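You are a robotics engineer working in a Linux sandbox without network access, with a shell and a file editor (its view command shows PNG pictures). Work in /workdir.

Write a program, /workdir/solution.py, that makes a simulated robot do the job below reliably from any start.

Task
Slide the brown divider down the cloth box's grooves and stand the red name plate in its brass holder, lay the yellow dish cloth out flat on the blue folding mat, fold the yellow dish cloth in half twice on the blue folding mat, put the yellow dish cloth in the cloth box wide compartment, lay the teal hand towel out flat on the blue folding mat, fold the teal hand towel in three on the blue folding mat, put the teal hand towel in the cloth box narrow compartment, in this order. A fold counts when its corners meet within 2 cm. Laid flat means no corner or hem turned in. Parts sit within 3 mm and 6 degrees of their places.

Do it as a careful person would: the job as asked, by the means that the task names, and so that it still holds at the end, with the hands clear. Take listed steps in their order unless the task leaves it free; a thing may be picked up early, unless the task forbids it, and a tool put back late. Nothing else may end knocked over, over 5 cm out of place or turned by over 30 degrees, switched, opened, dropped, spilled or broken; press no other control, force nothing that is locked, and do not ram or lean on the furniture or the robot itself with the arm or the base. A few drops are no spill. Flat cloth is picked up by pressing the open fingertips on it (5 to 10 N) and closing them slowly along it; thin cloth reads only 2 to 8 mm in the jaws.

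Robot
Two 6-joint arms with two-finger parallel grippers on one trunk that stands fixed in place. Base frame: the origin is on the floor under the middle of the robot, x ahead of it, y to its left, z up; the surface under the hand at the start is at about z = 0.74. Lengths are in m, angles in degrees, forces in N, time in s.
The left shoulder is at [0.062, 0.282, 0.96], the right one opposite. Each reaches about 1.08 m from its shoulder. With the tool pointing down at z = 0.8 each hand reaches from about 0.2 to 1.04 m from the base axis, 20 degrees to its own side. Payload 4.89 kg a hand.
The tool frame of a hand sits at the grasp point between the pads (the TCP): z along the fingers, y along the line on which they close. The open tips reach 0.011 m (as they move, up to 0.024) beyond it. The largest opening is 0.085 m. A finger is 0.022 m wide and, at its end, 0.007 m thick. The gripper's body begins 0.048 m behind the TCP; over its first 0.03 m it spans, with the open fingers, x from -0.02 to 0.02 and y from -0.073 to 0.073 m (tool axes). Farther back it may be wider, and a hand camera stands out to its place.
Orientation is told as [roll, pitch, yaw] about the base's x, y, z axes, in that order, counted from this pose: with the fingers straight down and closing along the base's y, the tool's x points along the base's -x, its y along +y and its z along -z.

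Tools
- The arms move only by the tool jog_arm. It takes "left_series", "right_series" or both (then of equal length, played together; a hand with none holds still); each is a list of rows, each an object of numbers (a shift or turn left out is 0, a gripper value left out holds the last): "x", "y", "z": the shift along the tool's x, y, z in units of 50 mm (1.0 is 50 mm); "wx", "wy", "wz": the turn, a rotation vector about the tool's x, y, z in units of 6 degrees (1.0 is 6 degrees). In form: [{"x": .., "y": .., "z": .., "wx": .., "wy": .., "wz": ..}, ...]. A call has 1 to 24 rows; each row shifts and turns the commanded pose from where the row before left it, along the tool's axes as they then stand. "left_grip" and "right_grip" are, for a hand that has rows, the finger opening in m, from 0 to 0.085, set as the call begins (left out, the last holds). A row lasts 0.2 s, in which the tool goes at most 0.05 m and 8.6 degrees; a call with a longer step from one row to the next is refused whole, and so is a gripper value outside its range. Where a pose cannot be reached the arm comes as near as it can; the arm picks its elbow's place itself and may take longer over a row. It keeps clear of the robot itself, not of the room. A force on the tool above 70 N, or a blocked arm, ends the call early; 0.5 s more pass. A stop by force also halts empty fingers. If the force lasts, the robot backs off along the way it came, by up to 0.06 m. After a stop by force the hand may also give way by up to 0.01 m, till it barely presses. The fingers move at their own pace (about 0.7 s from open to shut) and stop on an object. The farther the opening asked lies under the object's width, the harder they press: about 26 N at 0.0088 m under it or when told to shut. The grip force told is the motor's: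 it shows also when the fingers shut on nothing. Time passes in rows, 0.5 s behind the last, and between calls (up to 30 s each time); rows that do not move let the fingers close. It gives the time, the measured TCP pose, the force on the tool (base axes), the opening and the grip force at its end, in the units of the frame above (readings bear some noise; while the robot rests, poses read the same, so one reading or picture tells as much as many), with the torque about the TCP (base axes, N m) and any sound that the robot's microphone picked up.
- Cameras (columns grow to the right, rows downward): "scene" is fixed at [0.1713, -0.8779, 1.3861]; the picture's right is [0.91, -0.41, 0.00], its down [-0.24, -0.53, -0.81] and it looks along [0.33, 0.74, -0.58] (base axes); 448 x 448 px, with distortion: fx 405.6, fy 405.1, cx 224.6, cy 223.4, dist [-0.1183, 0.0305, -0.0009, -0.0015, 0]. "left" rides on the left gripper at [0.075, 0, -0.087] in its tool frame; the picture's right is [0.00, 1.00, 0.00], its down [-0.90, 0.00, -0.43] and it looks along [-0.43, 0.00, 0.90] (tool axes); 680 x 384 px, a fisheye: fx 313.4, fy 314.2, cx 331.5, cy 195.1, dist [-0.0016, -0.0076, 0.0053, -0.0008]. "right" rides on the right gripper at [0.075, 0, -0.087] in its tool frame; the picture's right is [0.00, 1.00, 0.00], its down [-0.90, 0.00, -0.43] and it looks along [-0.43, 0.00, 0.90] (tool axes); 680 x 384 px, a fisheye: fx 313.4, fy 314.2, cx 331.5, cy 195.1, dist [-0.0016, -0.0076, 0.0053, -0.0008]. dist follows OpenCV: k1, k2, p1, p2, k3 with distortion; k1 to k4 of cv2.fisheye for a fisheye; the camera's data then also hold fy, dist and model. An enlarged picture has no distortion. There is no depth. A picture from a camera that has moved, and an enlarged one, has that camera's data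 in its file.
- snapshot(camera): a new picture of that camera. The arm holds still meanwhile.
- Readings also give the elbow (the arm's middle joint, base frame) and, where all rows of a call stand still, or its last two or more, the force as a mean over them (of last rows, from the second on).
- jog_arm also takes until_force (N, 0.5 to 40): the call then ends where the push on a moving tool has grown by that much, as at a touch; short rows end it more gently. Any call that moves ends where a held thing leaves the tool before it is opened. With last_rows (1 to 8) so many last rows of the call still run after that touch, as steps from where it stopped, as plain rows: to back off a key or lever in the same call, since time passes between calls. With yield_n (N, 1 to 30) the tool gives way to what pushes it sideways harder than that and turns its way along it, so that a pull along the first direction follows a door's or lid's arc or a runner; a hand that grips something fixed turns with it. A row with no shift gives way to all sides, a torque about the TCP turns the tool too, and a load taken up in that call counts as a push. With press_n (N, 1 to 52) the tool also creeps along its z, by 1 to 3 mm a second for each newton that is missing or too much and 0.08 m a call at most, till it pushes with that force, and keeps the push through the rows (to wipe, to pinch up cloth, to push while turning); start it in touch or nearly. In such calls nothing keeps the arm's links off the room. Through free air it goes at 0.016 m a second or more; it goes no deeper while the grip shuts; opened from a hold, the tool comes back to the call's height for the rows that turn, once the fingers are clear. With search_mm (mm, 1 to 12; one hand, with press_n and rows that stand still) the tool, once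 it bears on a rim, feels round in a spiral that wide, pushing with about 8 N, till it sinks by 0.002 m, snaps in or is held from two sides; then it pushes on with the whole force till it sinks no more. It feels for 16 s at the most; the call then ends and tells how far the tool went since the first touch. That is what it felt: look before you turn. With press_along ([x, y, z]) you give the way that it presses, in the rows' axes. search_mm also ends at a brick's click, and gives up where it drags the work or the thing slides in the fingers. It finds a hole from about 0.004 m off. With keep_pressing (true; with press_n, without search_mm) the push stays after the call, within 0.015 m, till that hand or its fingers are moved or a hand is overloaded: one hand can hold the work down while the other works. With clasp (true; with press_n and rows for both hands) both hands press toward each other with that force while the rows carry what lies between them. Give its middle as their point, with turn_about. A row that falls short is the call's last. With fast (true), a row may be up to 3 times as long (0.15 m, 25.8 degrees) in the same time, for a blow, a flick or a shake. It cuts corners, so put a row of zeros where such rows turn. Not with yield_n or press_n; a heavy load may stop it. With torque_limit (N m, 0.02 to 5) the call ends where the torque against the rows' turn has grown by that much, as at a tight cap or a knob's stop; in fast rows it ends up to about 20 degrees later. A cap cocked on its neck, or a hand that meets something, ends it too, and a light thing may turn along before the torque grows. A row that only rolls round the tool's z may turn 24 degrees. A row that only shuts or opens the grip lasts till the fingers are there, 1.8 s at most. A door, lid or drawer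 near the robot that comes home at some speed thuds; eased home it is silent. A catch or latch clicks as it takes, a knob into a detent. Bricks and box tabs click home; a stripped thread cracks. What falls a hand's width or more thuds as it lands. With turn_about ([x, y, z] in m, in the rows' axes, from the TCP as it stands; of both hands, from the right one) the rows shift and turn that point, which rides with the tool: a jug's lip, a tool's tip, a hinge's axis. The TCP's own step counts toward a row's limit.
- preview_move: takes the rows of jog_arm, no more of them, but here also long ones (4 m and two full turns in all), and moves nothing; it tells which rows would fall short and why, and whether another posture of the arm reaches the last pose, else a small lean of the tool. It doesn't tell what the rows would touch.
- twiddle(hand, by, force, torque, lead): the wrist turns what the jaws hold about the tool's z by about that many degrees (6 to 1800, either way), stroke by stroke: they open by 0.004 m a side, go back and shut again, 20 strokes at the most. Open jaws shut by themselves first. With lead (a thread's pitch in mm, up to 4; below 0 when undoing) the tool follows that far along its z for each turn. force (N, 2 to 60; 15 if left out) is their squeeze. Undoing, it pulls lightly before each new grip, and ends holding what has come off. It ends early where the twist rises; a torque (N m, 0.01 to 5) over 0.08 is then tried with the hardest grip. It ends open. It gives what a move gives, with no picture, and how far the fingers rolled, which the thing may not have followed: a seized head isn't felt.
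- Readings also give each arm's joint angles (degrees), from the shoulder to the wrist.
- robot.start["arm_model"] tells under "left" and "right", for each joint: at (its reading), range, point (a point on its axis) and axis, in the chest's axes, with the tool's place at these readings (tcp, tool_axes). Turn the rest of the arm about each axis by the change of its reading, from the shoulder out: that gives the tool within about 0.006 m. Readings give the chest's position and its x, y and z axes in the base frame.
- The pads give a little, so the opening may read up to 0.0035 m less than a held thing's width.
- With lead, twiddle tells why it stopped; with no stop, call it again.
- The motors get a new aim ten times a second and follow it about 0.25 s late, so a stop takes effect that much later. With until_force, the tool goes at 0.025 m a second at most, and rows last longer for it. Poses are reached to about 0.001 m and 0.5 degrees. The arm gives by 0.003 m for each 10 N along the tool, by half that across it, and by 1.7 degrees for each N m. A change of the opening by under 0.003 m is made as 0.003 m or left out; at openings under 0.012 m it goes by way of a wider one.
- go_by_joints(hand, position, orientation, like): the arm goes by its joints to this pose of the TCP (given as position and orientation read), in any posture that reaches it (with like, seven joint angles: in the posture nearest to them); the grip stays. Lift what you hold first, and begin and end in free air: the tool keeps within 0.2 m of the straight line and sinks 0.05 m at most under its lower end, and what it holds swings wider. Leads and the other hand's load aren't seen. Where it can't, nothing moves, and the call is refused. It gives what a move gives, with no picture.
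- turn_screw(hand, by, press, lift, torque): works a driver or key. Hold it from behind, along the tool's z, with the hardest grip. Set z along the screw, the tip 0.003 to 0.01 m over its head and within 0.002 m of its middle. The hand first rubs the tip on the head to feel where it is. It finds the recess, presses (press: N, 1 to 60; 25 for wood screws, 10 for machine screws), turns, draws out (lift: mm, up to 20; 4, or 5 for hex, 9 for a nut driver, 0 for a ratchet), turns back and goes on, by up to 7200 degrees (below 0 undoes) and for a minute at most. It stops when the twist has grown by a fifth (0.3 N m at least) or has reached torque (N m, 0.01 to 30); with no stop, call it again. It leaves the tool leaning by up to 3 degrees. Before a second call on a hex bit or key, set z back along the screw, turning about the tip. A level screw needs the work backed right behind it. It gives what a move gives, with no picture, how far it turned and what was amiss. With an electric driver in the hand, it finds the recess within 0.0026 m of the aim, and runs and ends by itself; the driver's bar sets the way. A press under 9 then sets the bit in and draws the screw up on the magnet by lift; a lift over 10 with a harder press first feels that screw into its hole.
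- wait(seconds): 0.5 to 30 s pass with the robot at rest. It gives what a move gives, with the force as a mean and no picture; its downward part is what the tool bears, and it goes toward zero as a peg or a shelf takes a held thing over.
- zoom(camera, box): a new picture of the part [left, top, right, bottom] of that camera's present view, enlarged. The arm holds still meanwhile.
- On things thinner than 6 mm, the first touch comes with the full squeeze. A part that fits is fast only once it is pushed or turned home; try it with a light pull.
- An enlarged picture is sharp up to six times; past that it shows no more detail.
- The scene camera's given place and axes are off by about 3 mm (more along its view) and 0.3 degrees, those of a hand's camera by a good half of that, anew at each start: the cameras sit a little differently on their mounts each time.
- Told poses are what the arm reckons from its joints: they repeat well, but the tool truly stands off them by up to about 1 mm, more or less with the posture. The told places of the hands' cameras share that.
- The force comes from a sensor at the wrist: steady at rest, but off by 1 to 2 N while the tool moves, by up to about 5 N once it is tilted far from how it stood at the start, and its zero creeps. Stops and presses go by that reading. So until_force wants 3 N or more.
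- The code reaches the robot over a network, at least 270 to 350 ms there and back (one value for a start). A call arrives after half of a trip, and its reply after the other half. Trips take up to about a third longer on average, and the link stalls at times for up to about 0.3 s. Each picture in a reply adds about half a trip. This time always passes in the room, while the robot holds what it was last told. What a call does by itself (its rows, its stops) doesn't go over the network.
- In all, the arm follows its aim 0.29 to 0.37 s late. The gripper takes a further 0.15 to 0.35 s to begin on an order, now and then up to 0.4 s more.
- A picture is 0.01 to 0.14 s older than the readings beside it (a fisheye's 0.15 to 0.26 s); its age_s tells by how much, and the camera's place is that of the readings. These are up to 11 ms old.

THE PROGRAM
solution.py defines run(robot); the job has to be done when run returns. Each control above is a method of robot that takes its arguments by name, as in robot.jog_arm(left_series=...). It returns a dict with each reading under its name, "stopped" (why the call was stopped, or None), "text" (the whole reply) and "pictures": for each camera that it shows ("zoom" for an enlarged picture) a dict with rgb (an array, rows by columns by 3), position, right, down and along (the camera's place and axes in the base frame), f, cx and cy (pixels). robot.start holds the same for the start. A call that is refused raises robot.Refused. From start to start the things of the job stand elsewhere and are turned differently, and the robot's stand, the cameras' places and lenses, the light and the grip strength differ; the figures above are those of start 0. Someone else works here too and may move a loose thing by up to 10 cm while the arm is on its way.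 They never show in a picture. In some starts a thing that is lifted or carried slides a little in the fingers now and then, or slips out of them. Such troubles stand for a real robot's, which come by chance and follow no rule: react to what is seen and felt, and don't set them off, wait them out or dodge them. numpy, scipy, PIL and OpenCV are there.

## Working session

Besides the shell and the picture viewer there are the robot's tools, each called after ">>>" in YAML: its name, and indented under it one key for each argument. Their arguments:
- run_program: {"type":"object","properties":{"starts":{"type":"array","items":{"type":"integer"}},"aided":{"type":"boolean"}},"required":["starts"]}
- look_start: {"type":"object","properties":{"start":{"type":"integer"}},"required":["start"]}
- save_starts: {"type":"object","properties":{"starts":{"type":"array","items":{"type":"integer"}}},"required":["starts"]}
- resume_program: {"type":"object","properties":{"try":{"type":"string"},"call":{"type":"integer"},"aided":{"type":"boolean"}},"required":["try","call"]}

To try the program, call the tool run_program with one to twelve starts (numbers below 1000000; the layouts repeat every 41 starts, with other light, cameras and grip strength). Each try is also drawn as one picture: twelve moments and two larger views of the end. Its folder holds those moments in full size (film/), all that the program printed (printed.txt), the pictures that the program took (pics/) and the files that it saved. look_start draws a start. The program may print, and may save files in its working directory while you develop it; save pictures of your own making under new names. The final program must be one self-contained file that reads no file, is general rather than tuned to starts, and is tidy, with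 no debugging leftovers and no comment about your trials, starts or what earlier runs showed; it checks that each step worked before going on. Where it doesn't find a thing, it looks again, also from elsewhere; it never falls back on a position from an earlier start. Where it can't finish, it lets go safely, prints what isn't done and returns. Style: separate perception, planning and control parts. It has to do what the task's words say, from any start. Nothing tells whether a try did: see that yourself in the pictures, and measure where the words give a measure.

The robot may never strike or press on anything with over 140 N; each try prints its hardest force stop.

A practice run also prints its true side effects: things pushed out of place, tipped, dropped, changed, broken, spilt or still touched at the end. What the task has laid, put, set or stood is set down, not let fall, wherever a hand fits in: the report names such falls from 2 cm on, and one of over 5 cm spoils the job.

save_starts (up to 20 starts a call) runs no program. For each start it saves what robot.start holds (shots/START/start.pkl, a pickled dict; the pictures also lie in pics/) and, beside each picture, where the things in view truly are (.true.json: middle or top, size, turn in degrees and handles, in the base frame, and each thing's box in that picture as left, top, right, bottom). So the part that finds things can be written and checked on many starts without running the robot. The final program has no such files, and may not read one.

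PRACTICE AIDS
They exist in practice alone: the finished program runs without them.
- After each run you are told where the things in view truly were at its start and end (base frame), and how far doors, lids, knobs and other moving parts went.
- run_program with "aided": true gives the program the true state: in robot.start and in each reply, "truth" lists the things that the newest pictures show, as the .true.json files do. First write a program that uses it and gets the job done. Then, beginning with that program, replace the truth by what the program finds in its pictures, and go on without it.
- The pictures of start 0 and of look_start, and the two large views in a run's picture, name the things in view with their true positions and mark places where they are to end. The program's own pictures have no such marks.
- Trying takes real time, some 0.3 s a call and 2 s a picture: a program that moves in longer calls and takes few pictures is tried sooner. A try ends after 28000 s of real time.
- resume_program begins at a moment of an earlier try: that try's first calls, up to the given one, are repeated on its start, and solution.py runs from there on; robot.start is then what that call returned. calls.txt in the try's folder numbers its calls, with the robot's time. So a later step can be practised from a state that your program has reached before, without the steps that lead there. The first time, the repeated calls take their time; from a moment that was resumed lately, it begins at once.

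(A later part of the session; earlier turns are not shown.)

```bash
cd /workdir && wc -l src/* && cat src/00_head.py src/26_plan_cloth.py
```

```text
  180 src/00_head.py
  130 src/10_camera.py
   57 src/11_edges.py
   53 src/12_mat.py
  176 src/13_parts.py
  213 src/16_cloth.py
  216 src/20_plan_arm.py
  116 src/22_plan_parts.py
  295 src/26_plan_cloth.py
  139 src/30_control.py
   78 src/31_part_hands.py
  113 src/32_cloth_hands.py
   89 src/40_bench.py
   88 src/41_job_parts.py
   92 src/42_job_cloth.py
 2035 total
"""Fit the cloth box with its divider and name plate, then flatten, fold and stow two cloths.

Parts: geometry, perception (pictures -> things), planning (things -> poses),
control (poses -> robot calls) and the job, which looks, acts and checks.
Lengths are in metres, angles in degrees, all in the base frame.
"""
from dataclasses import dataclass, field, replace
from itertools import combinations, product

import cv2
import numpy as np
from scipy import ndimage
from scipy.optimize import least_squares, minimize
from scipy.spatial.transform import Rotation

HANDS = ("left", "right")
SIDE = {"left": 1.0, "right": -1.0}
OTHER = {"left": "right", "right": "left"}

TABLE_Z = 0.740
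MAT_Z = TABLE_Z + 0.002
BOX_FLOOR_Z = TABLE_Z + 0.006
TIP_REACH = 0.024                     # shut fingertips beyond the TCP
FINGER_HALF_WIDTH = 0.011
FINGERTIP = 0.007                     # thickness of a finger's end
WIDE_OPEN = 0.085
CAMERA_MOUNT = np.array([0.075, 0.0, -0.087])
CAMERA_TILT = 25.5
CAMERA_CLEAR_ROWS = 232               # picture rows that the fingers never cover


class StepFailed(Exception):
    """A step of the job could not be finished."""


# =============================================================================
# Geometry
# =============================================================================

TOOL_DOWN = np.diag([-1.0, 1.0, -1.0])


def unit(v):
    v = np.asarray(v, float)
    return v / max(np.linalg.norm(v), 1e-9)


def distance(a, b):
    return float(np.linalg.norm(np.subtract(a, b)))


def direction(degrees):
    return np.array([np.cos(np.radians(degrees)), np.sin(np.radians(degrees))])


def bearing(v):
    return float(np.degrees(np.arctan2(v[1], v[0])))


def left_of(v):
    return np.array([-v[1], v[0]])


def wrap(angle, around=0.0, period=360.0):
    return (angle - around + period / 2) % period + around - period / 2


def at_height(xy, z):
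    xy = np.asarray(xy, float)[..., :2]
    return np.concatenate([xy, np.full(xy.shape[:-1] + (1,), z)], axis=-1)


def ramp(value, zero, one):
    """0 at `zero`, 1 at `one`, linear in between."""
    return float(np.clip((value - zero) / (one - zero), 0.0, 1.0))


def crossing(first, second):
    """Where two lines, each a point and a direction, meet."""
    normals = np.array([left_of(first[1]), left_of(second[1])])
    return np.linalg.lstsq(normals, [normals[0] @ first[0], normals[1] @ second[0]], rcond=None)[0]


def rotation(vector):
    return cv2.Rodrigues(np.radians(np.asarray(vector, float)))[0]


def leaning(lean):
    """The rotation that tips the vertical toward the level vector `lean` (degrees)."""
    return rotation([-lean[1], lean[0], 0.0])


@dataclass
class Pose:
    """A hand's pose: where its shut fingertips are, where its camera faces, how its wrist leans."""
    tip: np.ndarray
    yaw: float
    lean: np.ndarray = field(default_factory=lambda: np.zeros(2))
    opening: float = 0.0

    @classmethod
    def from_tool(cls, tcp, axes):
        up = -axes[:, 2]
        lean = unit(up[:2]) * np.degrees(np.arccos(np.clip(up[2], -1, 1)))
        upright = leaning(lean).T @ axes @ TOOL_DOWN
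        return cls(tcp + TIP_REACH * axes[:, 2], bearing(upright[:, 0]), lean)

    @property
    def axes(self):
        return leaning(self.lean) @ rotation([0.0, 0.0, self.yaw]) @ TOOL_DOWN

    @property
    def tcp(self):
        return self.tip - TIP_REACH * self.axes[:, 2]

    def shifted(self, xy=(0.0, 0.0), z=0.0):
        return replace(self, tip=self.tip + [xy[0], xy[1], z])

    def at(self, z):
        return replace(self, tip=at_height(self.tip, z))

    def toward(self, other, share):
        return Pose(self.tip + share * (other.tip - self.tip),
                    self.yaw + share * (other.yaw - self.yaw),
                    self.lean + share * (other.lean - self.lean), other.opening)


@dataclass
class Rect:
    """A level rectangle; size[0] runs along `yaw`."""
    centre: np.ndarray
    size: np.ndarray
    yaw: float

    @classmethod
    def around(cls, points):
        """The smallest rectangle round the points, its first axis nearest to the base's x."""
        centre, size, angle = cv2.minAreaRect(np.float32(points))
        yaw = wrap(angle, period=90.0)
        swapped = round((angle - yaw) / 90.0) % 2
        return cls(np.array(centre), np.array(size[::-1] if swapped else size), yaw)

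    @property
    def axes(self):
        return np.array([direction(self.yaw), direction(self.yaw + 90.0)])

    def world(self, local):
        return self.centre + np.asarray(local, float) @ self.axes

    def local(self, world):
        return (np.asarray(world, float)[..., :2] - self.centre) @ self.axes.T

    def corners(self, margin=0.0):
        """Counter-clockwise, from the near right one."""
        return self.world(np.array([[-1, -1], [1, -1], [1, 1], [-1, 1]]) * (self.size / 2 + margin))

    def overhang(self, points):
        """How far each point lies outside (negative: inside)."""
        return np.max(np.abs(self.local(points)) - self.size / 2, axis=-1)

@dataclass
class Frame:
    """Where a rigid thing is: its middle, and its axes as columns."""
    centre: np.ndarray
    axes: np.ndarray

    def world(self, local):
        return self.centre + np.asarray(local, float) @ self.axes.T

    def local(self, world):
        return (np.asarray(world, float) - self.centre) @ self.axes

    def moved(self, shift=(0.0, 0.0, 0.0), turn=(0.0, 0.0, 0.0)):
        """Shifted along its own axes and turned about them."""
        return Frame(self.world(shift), self.axes @ rotation(turn))

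    def raised(self, z):
        return Frame(self.centre + [0.0, 0.0, z], self.axes)


# =============================================================================
# Planning: cloth
# =============================================================================

LAYER = 0.0013                        # thickness of one layer of cloth
PINCH_OPENING, GATHERED, RELEASE_OPENING = 0.048, 0.013, 0.022
CORNER_BITE, EDGE_BITE = 0.035, 0.042
SIDE_INSET = 0.028
LEAST_PINCH_GAP = 0.10


@dataclass
class Pinch:
    """The fingertips gather a ridge of cloth at `point` as they shut along `across`.

    From an edge, the inner finger stays where it is and the outer one sweeps all layers up against it.
    """
    point: np.ndarray
    across: np.ndarray
    opening: float = PINCH_OPENING
    layers: int = 1
    from_edge: bool = False

    @classmethod
    def at_edge(cls, edge, inward, bite=CORNER_BITE, layers=1):
        return cls(edge + (bite - 0.005) * inward, inward, bite + 0.008, layers, from_edge=True)

    @property
    def yaw(self):
        return bearing(self.across) + 90.0

    @property
    def poses(self):
        """The hand with open fingers and with shut ones."""
        shut = replace(self.held(self.point, self.layers * LAYER), opening=GATHERED)
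        if not self.from_edge:
            return [replace(shut, opening=self.opening), shut]
        lean = -np.degrees(0.0007 * self.layers / self.opening) * self.across      # so that the outer fingertip reaches the mat
        opened = replace(shut.shifted((0.005 - self.opening / 2) * self.across), opening=self.opening, lean=lean)
        return [opened, replace(shut, lean=lean - 2.2 * self.across)]

    def held(self, xy, height, turn=0.0, lean=(0.0, 0.0)):
        return Pose(at_height(xy, MAT_Z + height), self.yaw + turn, np.array(lean))


def vertex_pinch(vertex, toward):
    """A pinch at a vertex, across the leg that points most nearly toward a place."""
    if not 68.0 < vertex.angle < 125.0:
        return Pinch.at_edge(vertex.point, vertex.inward)
    way = int(np.argmax([leg @ (toward - vertex.point) for leg in vertex.legs]))
    inset = FINGER_HALF_WIDTH + 0.005 + 0.01 * ramp(vertex.angle, 88.0, 68.0)
    return Pinch.at_edge(vertex.point + inset * vertex.legs[way], left_of(vertex.legs[way]) * (1, -1)[way])


def opening_pairs(cloth, shape):
    """Pairs of pinches by which the lifted cloth should fall more open, as (merit, pinches)."""
    options = []
    count = len(shape.outline)
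    for vertex, way in product(shape.vertices, (1, -1)):
        steps = shape.edge_end(vertex, way)
        end = (vertex.index + way * steps) % count
        rim = shape.rim.take(vertex.index + way * np.arange(min(steps, 80)), mode="wrap")
        hem = vertex.cornerness * (0.4 + 0.6 * ramp(np.median(rim), 0.014, 0.006))
        length = distance(vertex.point, shape.outline[end])
        if length > cloth.side + 0.015:
            continue
        mates = [v for v in shape.vertices if abs(wrap(v.index - end, period=count)) < 8]
        if mates:
            merit = hem * (1.0 + 2.0 * ramp(length, 0.1, cloth.side) + mates[0].cornerness)
            mate = vertex_pinch(mates[0], vertex.point)
        else:
            end = (end - way * 20) % count
            merit = hem * (1.0 + 2.0 * ramp(length - 0.02, 0.1, cloth.side))
            mate = Pinch.at_edge(shape.outline[end], shape.inward[end])
        options.append((merit, [vertex_pinch(vertex, shape.outline[end]), mate]))
    for first, second in combinations(shape.vertices, 2):
        length = distance(first.point, second.point)
        merit = sum(0.4 * v.cornerness + 0.15 * ramp(v.blunt, 0.005, 0.002) for v in (first, second))
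        merit += 0.4 * ramp(length, 0.1, 0.3)
        if length < cloth.side + 0.015:
            merit += 1.2 * first.cornerness * second.cornerness
        options.append((merit, [vertex_pinch(first, second.point), vertex_pinch(second, first.point)]))
    return options


def hem_pairs(cloth, shape):
    """Pairs of pinches at the ends of each side of a cloth that lies mostly open, as (merit, pinches)."""
    corners = [min(shape.vertices, key=lambda v: distance(v.point, corner) - 0.03 * v.cornerness + 4 * v.blunt)
               for corner in shape.bounds.corners()]
    options = []
    for first, second in zip(corners, corners[1:] + corners[:1]):
        merit = 3.0 * ramp(distance(first.point, second.point), 0.7 * cloth.side, 0.97 * cloth.side)
        merit += first.cornerness + second.cornerness + 0.3 * abs(unit(first.point - second.point)[1])
        options.append((merit, [vertex_pinch(first, second.point), vertex_pinch(second, first.point)]))
    return options


def triangle_pairs(cloth, shape):
    """For a cloth folded along a diagonal: an end of the fold, and the upper of the two corners opposite it."""
    first, second = max(combinations(shape.vertices, 2), key=lambda pair: distance(pair[0].point, pair[1].point))
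    if distance(first.point, second.point) < 1.1 * cloth.side:
        return []
    options = []
    for apex, end in product(shape.vertices, (first, second)):
        if min(distance(apex.point, first.point), distance(apex.point, second.point)) > 0.6 * cloth.side:
            upper = Pinch(apex.point + (PINCH_OPENING / 2 + 0.016) * apex.inward, apex.inward, layers=2)
            options.append((4.5 * apex.cornerness, [upper, vertex_pinch(end, apex.point)]))
    return options


def lifting_options(cloth, shape, one_handed):
    """Sets of one or two pinches to lift a cloth by and lay it down more open, the most promising first."""
    if shape.area > 0.66 * cloth.side ** 2:
        pairs = hem_pairs(cloth, shape)
    else:
        pairs = opening_pairs(cloth, shape) + triangle_pairs(cloth, shape)
    options = [(merit, pinches) for merit, pinches in pairs
               if distance(pinches[0].point, pinches[1].point) >= LEAST_PINCH_GAP and not one_handed]
    options += [(0.5 * vertex.cornerness + 0.1 * ramp(vertex.blunt, 0.005, 0.002), [Pinch.at_edge(vertex.point, vertex.inward)])
                for vertex in shape.vertices]
    return [pinches for _, pinches in sorted(options, key=lambda option: -option[0])]


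def dragging_track(cloth, pinch, site):
    """Let the cloth hang from one pinch, then draw it across the site with its hollow side up."""
    turn = wrap(site.yaw - 90.0 - bearing(pinch.across), period=180.0)
    way = direction(bearing(pinch.across) + turn)
    places = [(-0.19, 1.27 * cloth.side), (-0.19, 1.1 * cloth.side), (0.08, 0.03), (0.11, 0.01)]
    return (pinch.poses + [pinch.held(pinch.point, 0.18)]
            + [pinch.held(site.world([-0.03, 0.0]) + along * way, height, turn) for along, height in places]), way


def hanging_tracks(cloth, pinches, site):
    """Lift the cloth by two pinches till it hangs over the site, the hands side by side."""
    line = pinches[0].point - pinches[1].point
    middle = pinches[1].point + line / 2
    turn = wrap(site.yaw + 90.0 - bearing(line), period=180.0)
    height = cloth.side + 0.02
    tracks = []
    for pinch, sign in zip(pinches, (1, -1)):
        twist = turn + wrap(bearing(line) - pinch.yaw, period=180.0)
        track = pinch.poses
        for share, z in ((0.0, 0.08), (0.25, 0.2), (0.5, height), (0.75, height), (1.0, height)):
            xy = middle + share * (site.world([-0.03, 0.0]) - middle)
            xy = xy + sign * np.linalg.norm(line) / 2 * direction(bearing(line) + share * turn)
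            track.append(pinch.held(xy, z, share * twist))
        tracks.append(track)
    return tracks


def laying_path(cloth, hanging, site, way):
    """From hanging taut between the hands, draw the cloth down onto the site, away from the robot if way is 1."""
    gap = distance(hanging["left"].tip, hanging["right"].tip) - 0.003
    middle = max(0.0, gap / 2 - 0.135)
    end = cloth.side / 2 - CORNER_BITE
    profile = [(end - cloth.side - 0.015, cloth.side), (end - cloth.side - 0.005, cloth.side - 0.05), (end - 0.03, 0.024), (end, 0.01)]
    return [{hand: within_reach(hand, replace(pose, tip=at_height(site.world([way * x, middle + SIDE[hand] * gap / 2]),
                                                                  MAT_Z + z)), spare=0.008)
             for hand, pose in hanging.items()} for x, z in profile]


def scoop_track(pose, hem, way, flap, z=MAT_Z):
    """A fingertip takes the hem of a flap that lies turned back on the cloth, and lifts it over its crease."""
    profile = [(0.0, 0.004), (0.5, 0.004 + 0.45 * flap), (1.1, 0.004 + 0.5 * flap), (1.7, 0.003)]
    return [replace(pose, tip=at_height(hem + share * flap * way, z + height)) for share, height in profile]


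def stroke_track(start, end, z):
    """Shut fingertips go from start to end at one height, their broad side ahead."""
    yaw = bearing(end - start) + 90.0
    return [Pose(at_height(point, z), yaw) for point in (start, end)]


def uncurling_track(hem, outward, layers):
    """One fingertip irons a hem down and stays on it; the other stands still while that one comes near."""
    def hand(reach, opening):
        return Pose(at_height(hem + (reach - opening / 2) * outward, MAT_Z + layers * LAYER + 0.001),
                    bearing(outward) + 90.0, opening=opening)

    return [hand(-0.032, 0.033), hand(-0.006, 0.033), hand(-0.032, 0.007)]


def smoothing_tracks(cloth, shape):
    """Strokes that turn out the corners and the hems of a nearly flat cloth, the worst first."""
    square = Sheet(shape.outline).full_square(cloth.side)
    border = np.concatenate([np.linspace(start, end, 6)[:-1] for start, end in zip(square, np.roll(square, -1, axis=0))])
    strokes = []
    for count, point in enumerate(border):
        index = np.linalg.norm(shape.outline - point, axis=1).argmin()
        crease, corner = shape.outline[index], count % 5 == 0
        flap = distance(point, crease)
        if flap < 0.006 or (crease - point) @ shape.inward[index] < 0.0:
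            continue
        way = unit(point - crease)
        if corner:
            crease = crease + left_of(way) * np.clip(left_of(way) @ (square.mean(axis=0) - crease) / 14, -0.01, 0.01)
        flap = max(flap, 0.016)
        hem = crease - (flap + FINGERTIP) * way
        start = Pose(at_height(hem - 0.008 * way, MAT_Z + 0.004), bearing(way) + 90.0)
        strokes.append((flap + corner, [start] + scoop_track(start, hem, way, flap + 0.005)))
    return [track for _, track in sorted(strokes, key=lambda stroke: -stroke[0])]


def crease_pinches(sheet, side, share, layers, opening=PINCH_OPENING):
    """Pinches at both ends of the line that runs along a side, that share of the way to the opposite one."""
    near, far = np.array(sheet.ends(side)), np.array(sheet.ends(side + 2))[::-1]
    start, end = near + share * (far - near)
    along = unit(end - start)
    return [Pinch(point, left_of(along), opening, layers) for point in (start + SIDE_INSET * along, end - SIDE_INSET * along)]


def landing_profile(length, ridge):
    """Places (ahead of the middle of where it is to lie, height, lean) that lay a hanging fold down."""
    hang = length - ridge
    end = length / 2 - ridge
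    return [(end - hang - 0.05, hang + 0.025, 0.0), (end - hang - 0.035, hang + 0.002, 0.0),
            (end - hang + 0.005, hang - 0.02, 5.0), (end - 0.02, 0.022, 25.0), (end, 0.011, 30.0)]


def halving(sheet, side, layers, goal, opening=PINCH_OPENING):
    """Lift the cloth by its middle line so that the halves hang together, and lay it down, that side trailing."""
    pinches = crease_pinches(sheet, side, 0.5, layers, opening)
    length = (sheet.lengths[side - 1] + sheet.lengths[(side + 1) % 4]) / 4
    middle = (pinches[0].point + pinches[1].point) / 2
    turn = wrap(goal.yaw - bearing(pinches[0].across), period=90.0)
    way = direction(bearing(pinches[0].across) + turn)
    tracks = []
    for pinch, sign in zip(pinches, (1, -1)):
        base = goal.centre + sign * distance(pinch.point, middle) * left_of(way)
        tracks.append(pinch.poses + [pinch.held(pinch.point, length + 0.015)]
                      + [pinch.held(base + x * way, z, turn, lean * way) for x, z, lean in landing_profile(length, opening / 2)])
    return pinches, tracks, way


def arc_track(pinch, goal, rise, last_height, last_lean=0.0):
    """Pinch, then go to the goal in an arc."""
    travel = goal - pinch.point
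    arc = [((1 - direction(angle)[0]) / 2, direction(angle)[1]) for angle in np.linspace(0.0, 180.0, 9)[1:]]
    return pinch.poses + [pinch.held(pinch.point + share * travel, rise * lift + last_height * share,
                                     lean=last_lean * share * unit(travel)) for share, lift in arc]


def pleating(sheet, side, lean=15.0):
    """Lift the line a third in from a side and lay it on the opposite hem, which folds the cloth in three."""
    pinches = crease_pinches(sheet, side, 1 / 3, 1)
    hems = crease_pinches(sheet, side, 1.0, 1)
    tracks = [arc_track(pinch, hem.point - 0.008 * pinch.across - pinch.opening / 2 * pinch.across, 0.04, 0.012, lean) for pinch, hem in zip(pinches, hems)]
    return pinches, tracks, pinches[0].across


def edge_pinch(sheet, side, offset, layers, bite=EDGE_BITE):
    """A pinch of all layers from a side, `offset` from its middle, taking in whatever sticks out there."""
    middle, inward = np.mean(sheet.ends(side), axis=0), sheet.inward(side)
    along = -left_of(inward)
    beside = sheet.outline[np.abs((sheet.outline - middle) @ along - offset) < FINGER_HALF_WIDTH]
    edge = middle + offset * along + np.min((beside - middle) @ inward) * inward
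    return Pinch.at_edge(edge, inward, bite, layers)


def flipping(sheet, side):
    """Turn one end of a doubled cloth over onto the other."""
    offsets = (sheet.lengths[side] / 2 - 0.024) * np.array([-1.0, 1.0])
    pinches = [edge_pinch(sheet, side, offset, 2) for offset in offsets]
    goals = [edge_pinch(sheet, side + 2, -offset, 2, EDGE_BITE + 0.002).point for offset in offsets]
    return pinches, [arc_track(pinch, goal, 0.075, 0.017) for pinch, goal in zip(pinches, goals)], pinches[0].across


def stowing(sheet, side, layers, compartment):
    """Take a folded cloth by one side, turn that side to the box and draw the cloth in over the wall."""
    pinch = edge_pinch(sheet, side, 0.0, layers)
    tail = (sheet.lengths[side - 1] + sheet.lengths[(side + 1) % 4]) / 2 - EDGE_BITE
    turn = wrap(compartment.yaw + 90.0 - bearing(pinch.across))
    pivot = pinch.point + tail / 2 * pinch.across
    wall = compartment.size[1] / 2
    lined_up = compartment.world([0.0, max(compartment.local(pivot)[1], wall + 0.06 + tail / 2)])
    track = pinch.poses
    for share in np.linspace(0.0, 1.0, 5):
        xy = pivot + share * (lined_up - pivot) - tail / 2 * direction(bearing(pinch.across) + share * turn)
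        track.append(pinch.held(xy, 0.03 + 0.02 * share, share * turn))
    end = max(EDGE_BITE / 2 - tail / 2 - 0.03, EDGE_BITE + 0.002 - wall)
    places = ((wall + 0.03, 0.065), (wall - 0.03, 0.06), (end + 0.03, 0.035), (end, 0.026), (end + 0.012, 0.012))
    return [pinch], [track + [pinch.held(compartment.world([0.0, y]), z, turn) for y, z in places]], -compartment.axes[1]


def stowing_crosswise(sheet, side, offsets, compartment):
    """Take a folded strip by a long side, lift it over the wall and lay it down in the compartment."""
    pinches = [edge_pinch(sheet, side, offset, 3, CORNER_BITE) for offset in offsets]
    middle = np.mean([pinch.point for pinch in pinches], axis=0)
    turn = wrap(compartment.yaw - bearing(pinches[0].across), period=180.0)
    way = -direction(bearing(pinches[0].across) + turn)
    end = (sheet.lengths[side - 1] + sheet.lengths[(side + 1) % 4]) / 4 - CORNER_BITE + 0.005
    places = ((end - 0.03, 0.115), (end - 0.03, 0.065), (end + 0.012, 0.024), (end + 0.004, 0.012))
    return pinches, [pinch.poses + [pinch.held(pinch.point + 0.02 * pinch.across, 0.115)]
                     + [pinch.held(compartment.centre + offset * left_of(way) + x * way, z, turn) for x, z in places]
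                     for pinch, offset in zip(pinches, offsets)], way
```

```bash
cd /workdir && cat src/30_control.py src/32_cloth_hands.py
```

```text
# =============================================================================
# Control
# =============================================================================

ROW_SECONDS, ROW_SHIFT, ROW_TURN, ROWS_PER_CALL = 0.2, 0.05, 6.0, 24


class Rig:
    """The robot's calls, in terms of poses and pictures."""

    def __init__(self, robot):
        self.robot = robot
        self.readings = dict(robot.start)
        self.cast = {hand: np.zeros(2) for hand in HANDS}
        self.mount = {hand: np.zeros(6) for hand in HANDS}
        self.lens = {}
        self.parking = {hand: self.pose(hand) for hand in HANDS}
        self.obstacles = []

    def _call(self, control, **arguments):
        reply = getattr(self.robot, control)(**arguments)
        self.readings.update(reply)
        return reply

    def pose(self, hand):
        turn = Rotation.from_euler("xyz", self.readings[hand + "_orientation"], degrees=True)
        pose = Pose.from_tool(np.array(self.readings[hand + "_position"], float), turn.as_matrix() @ TOOL_DOWN)
        return replace(pose, yaw=wrap(pose.yaw, around=arm_plane(hand, pose)[0]), opening=self.opening(hand))

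    def opening(self, hand):
        return self.readings[hand + "_opening"]

    def force(self, hand):
        return np.array(self.readings[hand + "_ft_force"], float)

    def steady_torque(self, hand):
        self.hold([hand], rows=2)
        return np.array(self.readings[hand + "_ft_torque"], float)

    def snapshot(self, hand):
        self.lens[hand] = self._call("snapshot", camera=hand)["pictures"][hand]
        return Picture(self.lens[hand], self.cast[hand], self.mount[hand])

    def close_up(self, hand, points):
        """An enlarged picture of the part of the view that holds the points."""
        if hand not in self.lens:
            self.snapshot(hand)
        pose = self.pose(hand)
        cos, sin = direction(CAMERA_TILT)
        right, down, along = np.array([[0, 1, 0], [-cos, 0, -sin], [-sin, 0, cos]]) @ pose.axes.T
        camera = Picture({**self.lens[hand], "position": pose.tcp + pose.axes @ CAMERA_MOUNT,
                          "right": right, "down": down, "along": along})
        pixels = camera.project(points)
        size = np.array(camera.rgb.shape[1::-1])
        low = np.clip(np.floor(pixels.min(axis=0)), 0, size - 40)
        high = np.clip(np.ceil(pixels.max(axis=0)), low + 40, size)
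        reply = self._call("zoom", camera=hand, box=[int(v) for v in (*low, *high)])
        return Picture(reply["pictures"]["zoom"], self.cast[hand], self.mount[hand])

    @staticmethod
    def _rows(poses):
        rows = []
        for before, after in zip(poses, poses[1:]):
            shift = before.axes.T @ (after.tcp - before.tcp) / ROW_SHIFT
            turn = Rotation.from_matrix(before.axes.T @ after.axes).as_rotvec(degrees=True) / ROW_TURN
            rows.append(dict(zip(("x", "y", "z", "wx", "wy", "wz"), map(float, (*shift, *turn)))))
        return rows

    @staticmethod
    def _steps(start, waypoints, speed):
        """The waypoints cut into steps of one row each, all hands in time with each other."""
        steps = []
        for goal in waypoints:
            count = 0
            for hand in goal:
                turn = np.hypot(goal[hand].yaw - start[hand].yaw, distance(goal[hand].lean, start[hand].lean))
                way = max(distance(goal[hand].tip, start[hand].tip), distance(goal[hand].tcp, start[hand].tcp))
                count = max(count, int(np.ceil(way / (speed * ROW_SECONDS) - 0.02)), int(np.ceil(turn / 7.5 - 0.02)))
            steps += [{hand: start[hand].toward(goal[hand], k / count) for hand in goal} for k in range(1, count + 1)]
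            start = goal
        return steps or [start]

    def move(self, *waypoints, speed=0.23, grip=None, **options):
        """Go through waypoints, each {hand: Pose}. Tells why the robot stopped early, if it did."""
        hands = list(waypoints[0])
        setbacks = 0
        while waypoints:
            start = {hand: self.pose(hand) for hand in hands}
            steps = self._steps(start, waypoints, speed)
            now = steps[:ROWS_PER_CALL]
            series = {hand: self._rows([start[hand]] + [step[hand] for step in now]) for hand in hands}
            stopped = self._jog(series, grip, options)
            if stopped:
                return stopped
            done = len(now)
            if not options and self.miss(now[-1]) > 0.012:
                setbacks += 1
                if setbacks > 2:
                    return "the arm fell short"
                done = min(range(done), key=lambda k: self.miss(now[k]))
            waypoints = steps[done:]
        return None

    def miss(self, goals):
        return max((distance(self.pose(hand).tip, goal.tip) for hand, goal in goals.items()), default=0.0)

    def hold(self, hands, rows=1, grip=None, **options):
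        """Stand still for some rows, to work the fingers or to press."""
        return self._jog({hand: [{"z": 0.0}] * rows for hand in hands}, grip, options)

    def _jog(self, series, grip, options):
        arguments = {hand + "_series": rows for hand, rows in series.items()}
        if grip is not None:
            grips = grip if isinstance(grip, dict) else dict.fromkeys(series, grip)
            arguments.update({hand + "_grip": float(opening) for hand, opening in grips.items()})
        return self._call("jog_arm", **arguments, **options)["stopped"]

    def shift(self, hands, xy=(0.0, 0.0), z=0.0, **options):
        return self.move({hand: self.pose(hand).shifted(xy, z) for hand in hands}, **options)

    def travel(self, goals, clear=TABLE_Z + 0.11, **options):
        """Go to the goals, parking a hand that has none. Tells whether the hands arrived."""
        starts = {hand: self.pose(hand) for hand in HANDS}
        if hand_gap(goals) < 0.5 * HAND_CLEARANCE:
            return False
        waypoints = route(starts, {**self.parking, **goals}, clear, self.obstacles)
        if "grip" in options and any(pose.tip[2] < TABLE_Z + 0.05 for pose in starts.values()):
            self.move(waypoints.pop(0))
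        self.move(*waypoints, **options)
        return self.miss(goals) < 0.006

    def touch_down(self, hand, goal, force):
        """Go slowly toward the goal till the hand bears on something. Tells how far short of the goal it stays."""
        way = unit(goal.tip - self.pose(hand).tip)
        self.move({hand: goal}, speed=0.02, until_force=force)
        return (goal.tip - self.pose(hand).tip) @ way


PINCH_FORCE, CREEP_FORCE, SMOOTHING_FORCE = 7.0, 5.0, 3.0


class ClothHands:
    """Pinching, carrying and releasing cloth."""

    def __init__(self, rig):
        self.rig = rig
        self.second_try = True

    def holding(self, hands):
        return all(0.0008 < self.rig.opening(hand) < 0.02 for hand in hands)

    def bear_down(self, hands, force):
        for rows in (5, 3, 3, 3):
            self.rig.hold(hands, rows=rows, press_n=force)
            if all(self.rig.force(hand)[2] > 0.6 * force for hand in hands):
                return

    def gather(self, opened, shut, shares, force):
        """Work the pressing fingers to shares of the way from one pose and opening to the other."""
        rig = self.rig
        for share in shares:
            rig.move({hand: pose.toward(shut[hand], share).at(rig.pose(hand).tip[2]) for hand, pose in opened.items()},
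                     grip={hand: pose.opening + share * (shut[hand].opening - pose.opening) for hand, pose in opened.items()},
                     speed=0.02, press_n=force)

    def pinch(self, opened, shut):
        """Press the open fingers on the cloth and shut them, the hands creeping from one pose to the other."""
        rig = self.rig
        openings = {hand: pose.opening for hand, pose in opened.items()}
        if not rig.travel({hand: pose.shifted(z=0.005) for hand, pose in opened.items()}, grip=openings):
            return False
        creeping = any(distance(opened[hand].tip, shut[hand].tip) > 0.005 for hand in opened)
        force = CREEP_FORCE if creeping else PINCH_FORCE
        self.bear_down(opened, force)
        self.gather(opened, shut, (0.25, 0.5, 0.75, 1.0) if creeping else (1.0,), force)
        rig.hold(opened, grip=0.0)
        empty = [hand for hand in opened if not self.holding([hand])]
        if len(empty) == 1 and len(opened) == 2 and creeping and self.second_try:
            hand = empty[0]
            deeper = unit((shut[hand].tip - opened[hand].tip)[:2])
            pose = replace(shut[hand].shifted(0.006 * deeper, 0.008), lean=shut[hand].lean - (shut[hand].lean @ deeper) * deeper)
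            rig.move({hand: pose})
            rig.hold(empty, grip=PINCH_OPENING)
            self.bear_down(empty, PINCH_FORCE)
            rig.hold(empty, grip=GATHERED, press_n=PINCH_FORCE)
            rig.hold(empty, grip=0.0)
        if self.holding(opened):
            return True
        rig.hold(opened, rows=2, grip=openings, press_n=SMOOTHING_FORCE)
        return False

    def carry(self, path, speed=0.2):
        """Follow the path; tells whether the cloth is still held at its end."""
        stopped = self.rig.move(*path, speed=speed)
        return not stopped and self.holding(path[0])

    def stretch(self, widest):
        """Draw the hands apart till the cloth between them is taut."""
        poses = {hand: self.rig.pose(hand) for hand in HANDS}
        line = (poses["left"].tip - poses["right"].tip)[:2]
        shift = unit(line) * max(widest - np.linalg.norm(line), 0.0) / 2
        self.rig.move({hand: pose.shifted(SIDE[hand] * shift) for hand, pose in poses.items()},
                      speed=0.025, until_force=3.0)
        return self.holding(HANDS)

    def release(self, hands, sweep=None):
        """Open the fingers; then either push the pinched ridge over by `sweep` or leave it as it falls."""
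        rig = self.rig
        if sweep is None:
            rig.hold(hands, grip=PINCH_OPENING)
        else:
            rig.hold(hands, grip={hand: rig.opening(hand) + RELEASE_OPENING for hand in hands})
            rig.shift(hands, sweep, 0.006, speed=0.08)

    def turn_out(self, hands, way, z=MAT_Z):
        """Let go of a hem that was laid down curled back, turn it out and press it flat."""
        rig = self.rig
        rig.hold(hands, grip={hand: rig.opening(hand) + RELEASE_OPENING for hand in hands})
        tracks = [scoop_track(pose, pose.tip[:2] + RELEASE_OPENING / 2 * way, way, 0.02, z) for pose in map(rig.pose, hands)]
        rig.move(*(dict(zip(hands, poses)) for poses in zip(*tracks)), speed=0.04)
        self.bear_down(hands, SMOOTHING_FORCE)

    def iron(self, starts, *path):
        """Push over what stands in the way of the shut fingertips, and press it flat at the path's end."""
        rig = self.rig
        if rig.travel(starts, clear=TABLE_Z + 0.06, grip=0.0):
            rig.move(*path, speed=0.04)
            self.bear_down(starts, SMOOTHING_FORCE)

    def uncurl(self, starts, opened, shut):
        """Bend a hem that curls up the other way: pin it, gather a ridge behind it and spread that again."""
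        rig = self.rig
        if rig.travel(starts, clear=TABLE_Z + 0.05, grip={hand: pose.opening for hand, pose in opened.items()}):
            rig.move(opened, speed=0.04)
            self.bear_down(opened, CREEP_FORCE)
            self.gather(opened, shut, (0.33, 0.67, 1.0, 0.67, 0.33, 0.0), CREEP_FORCE)

    def put_down(self, mat):
        """Lay whatever a hand still holds down on the mat."""
        rig = self.rig
        hands = [hand for hand in HANDS if self.holding([hand])]
        if not hands:
            return
        middle = np.mean([rig.pose(hand).tip[:2] for hand in hands], axis=0)
        shift = mat.world(np.clip(mat.local(middle), -0.06, 0.06)) - middle
        goals = {hand: within_reach(hand, replace(rig.pose(hand).shifted(shift).at(MAT_Z + 0.02), lean=np.zeros(2)))
                 for hand in hands}
        rig.travel(goals)
        rig.hold(hands, grip=0.035)
```

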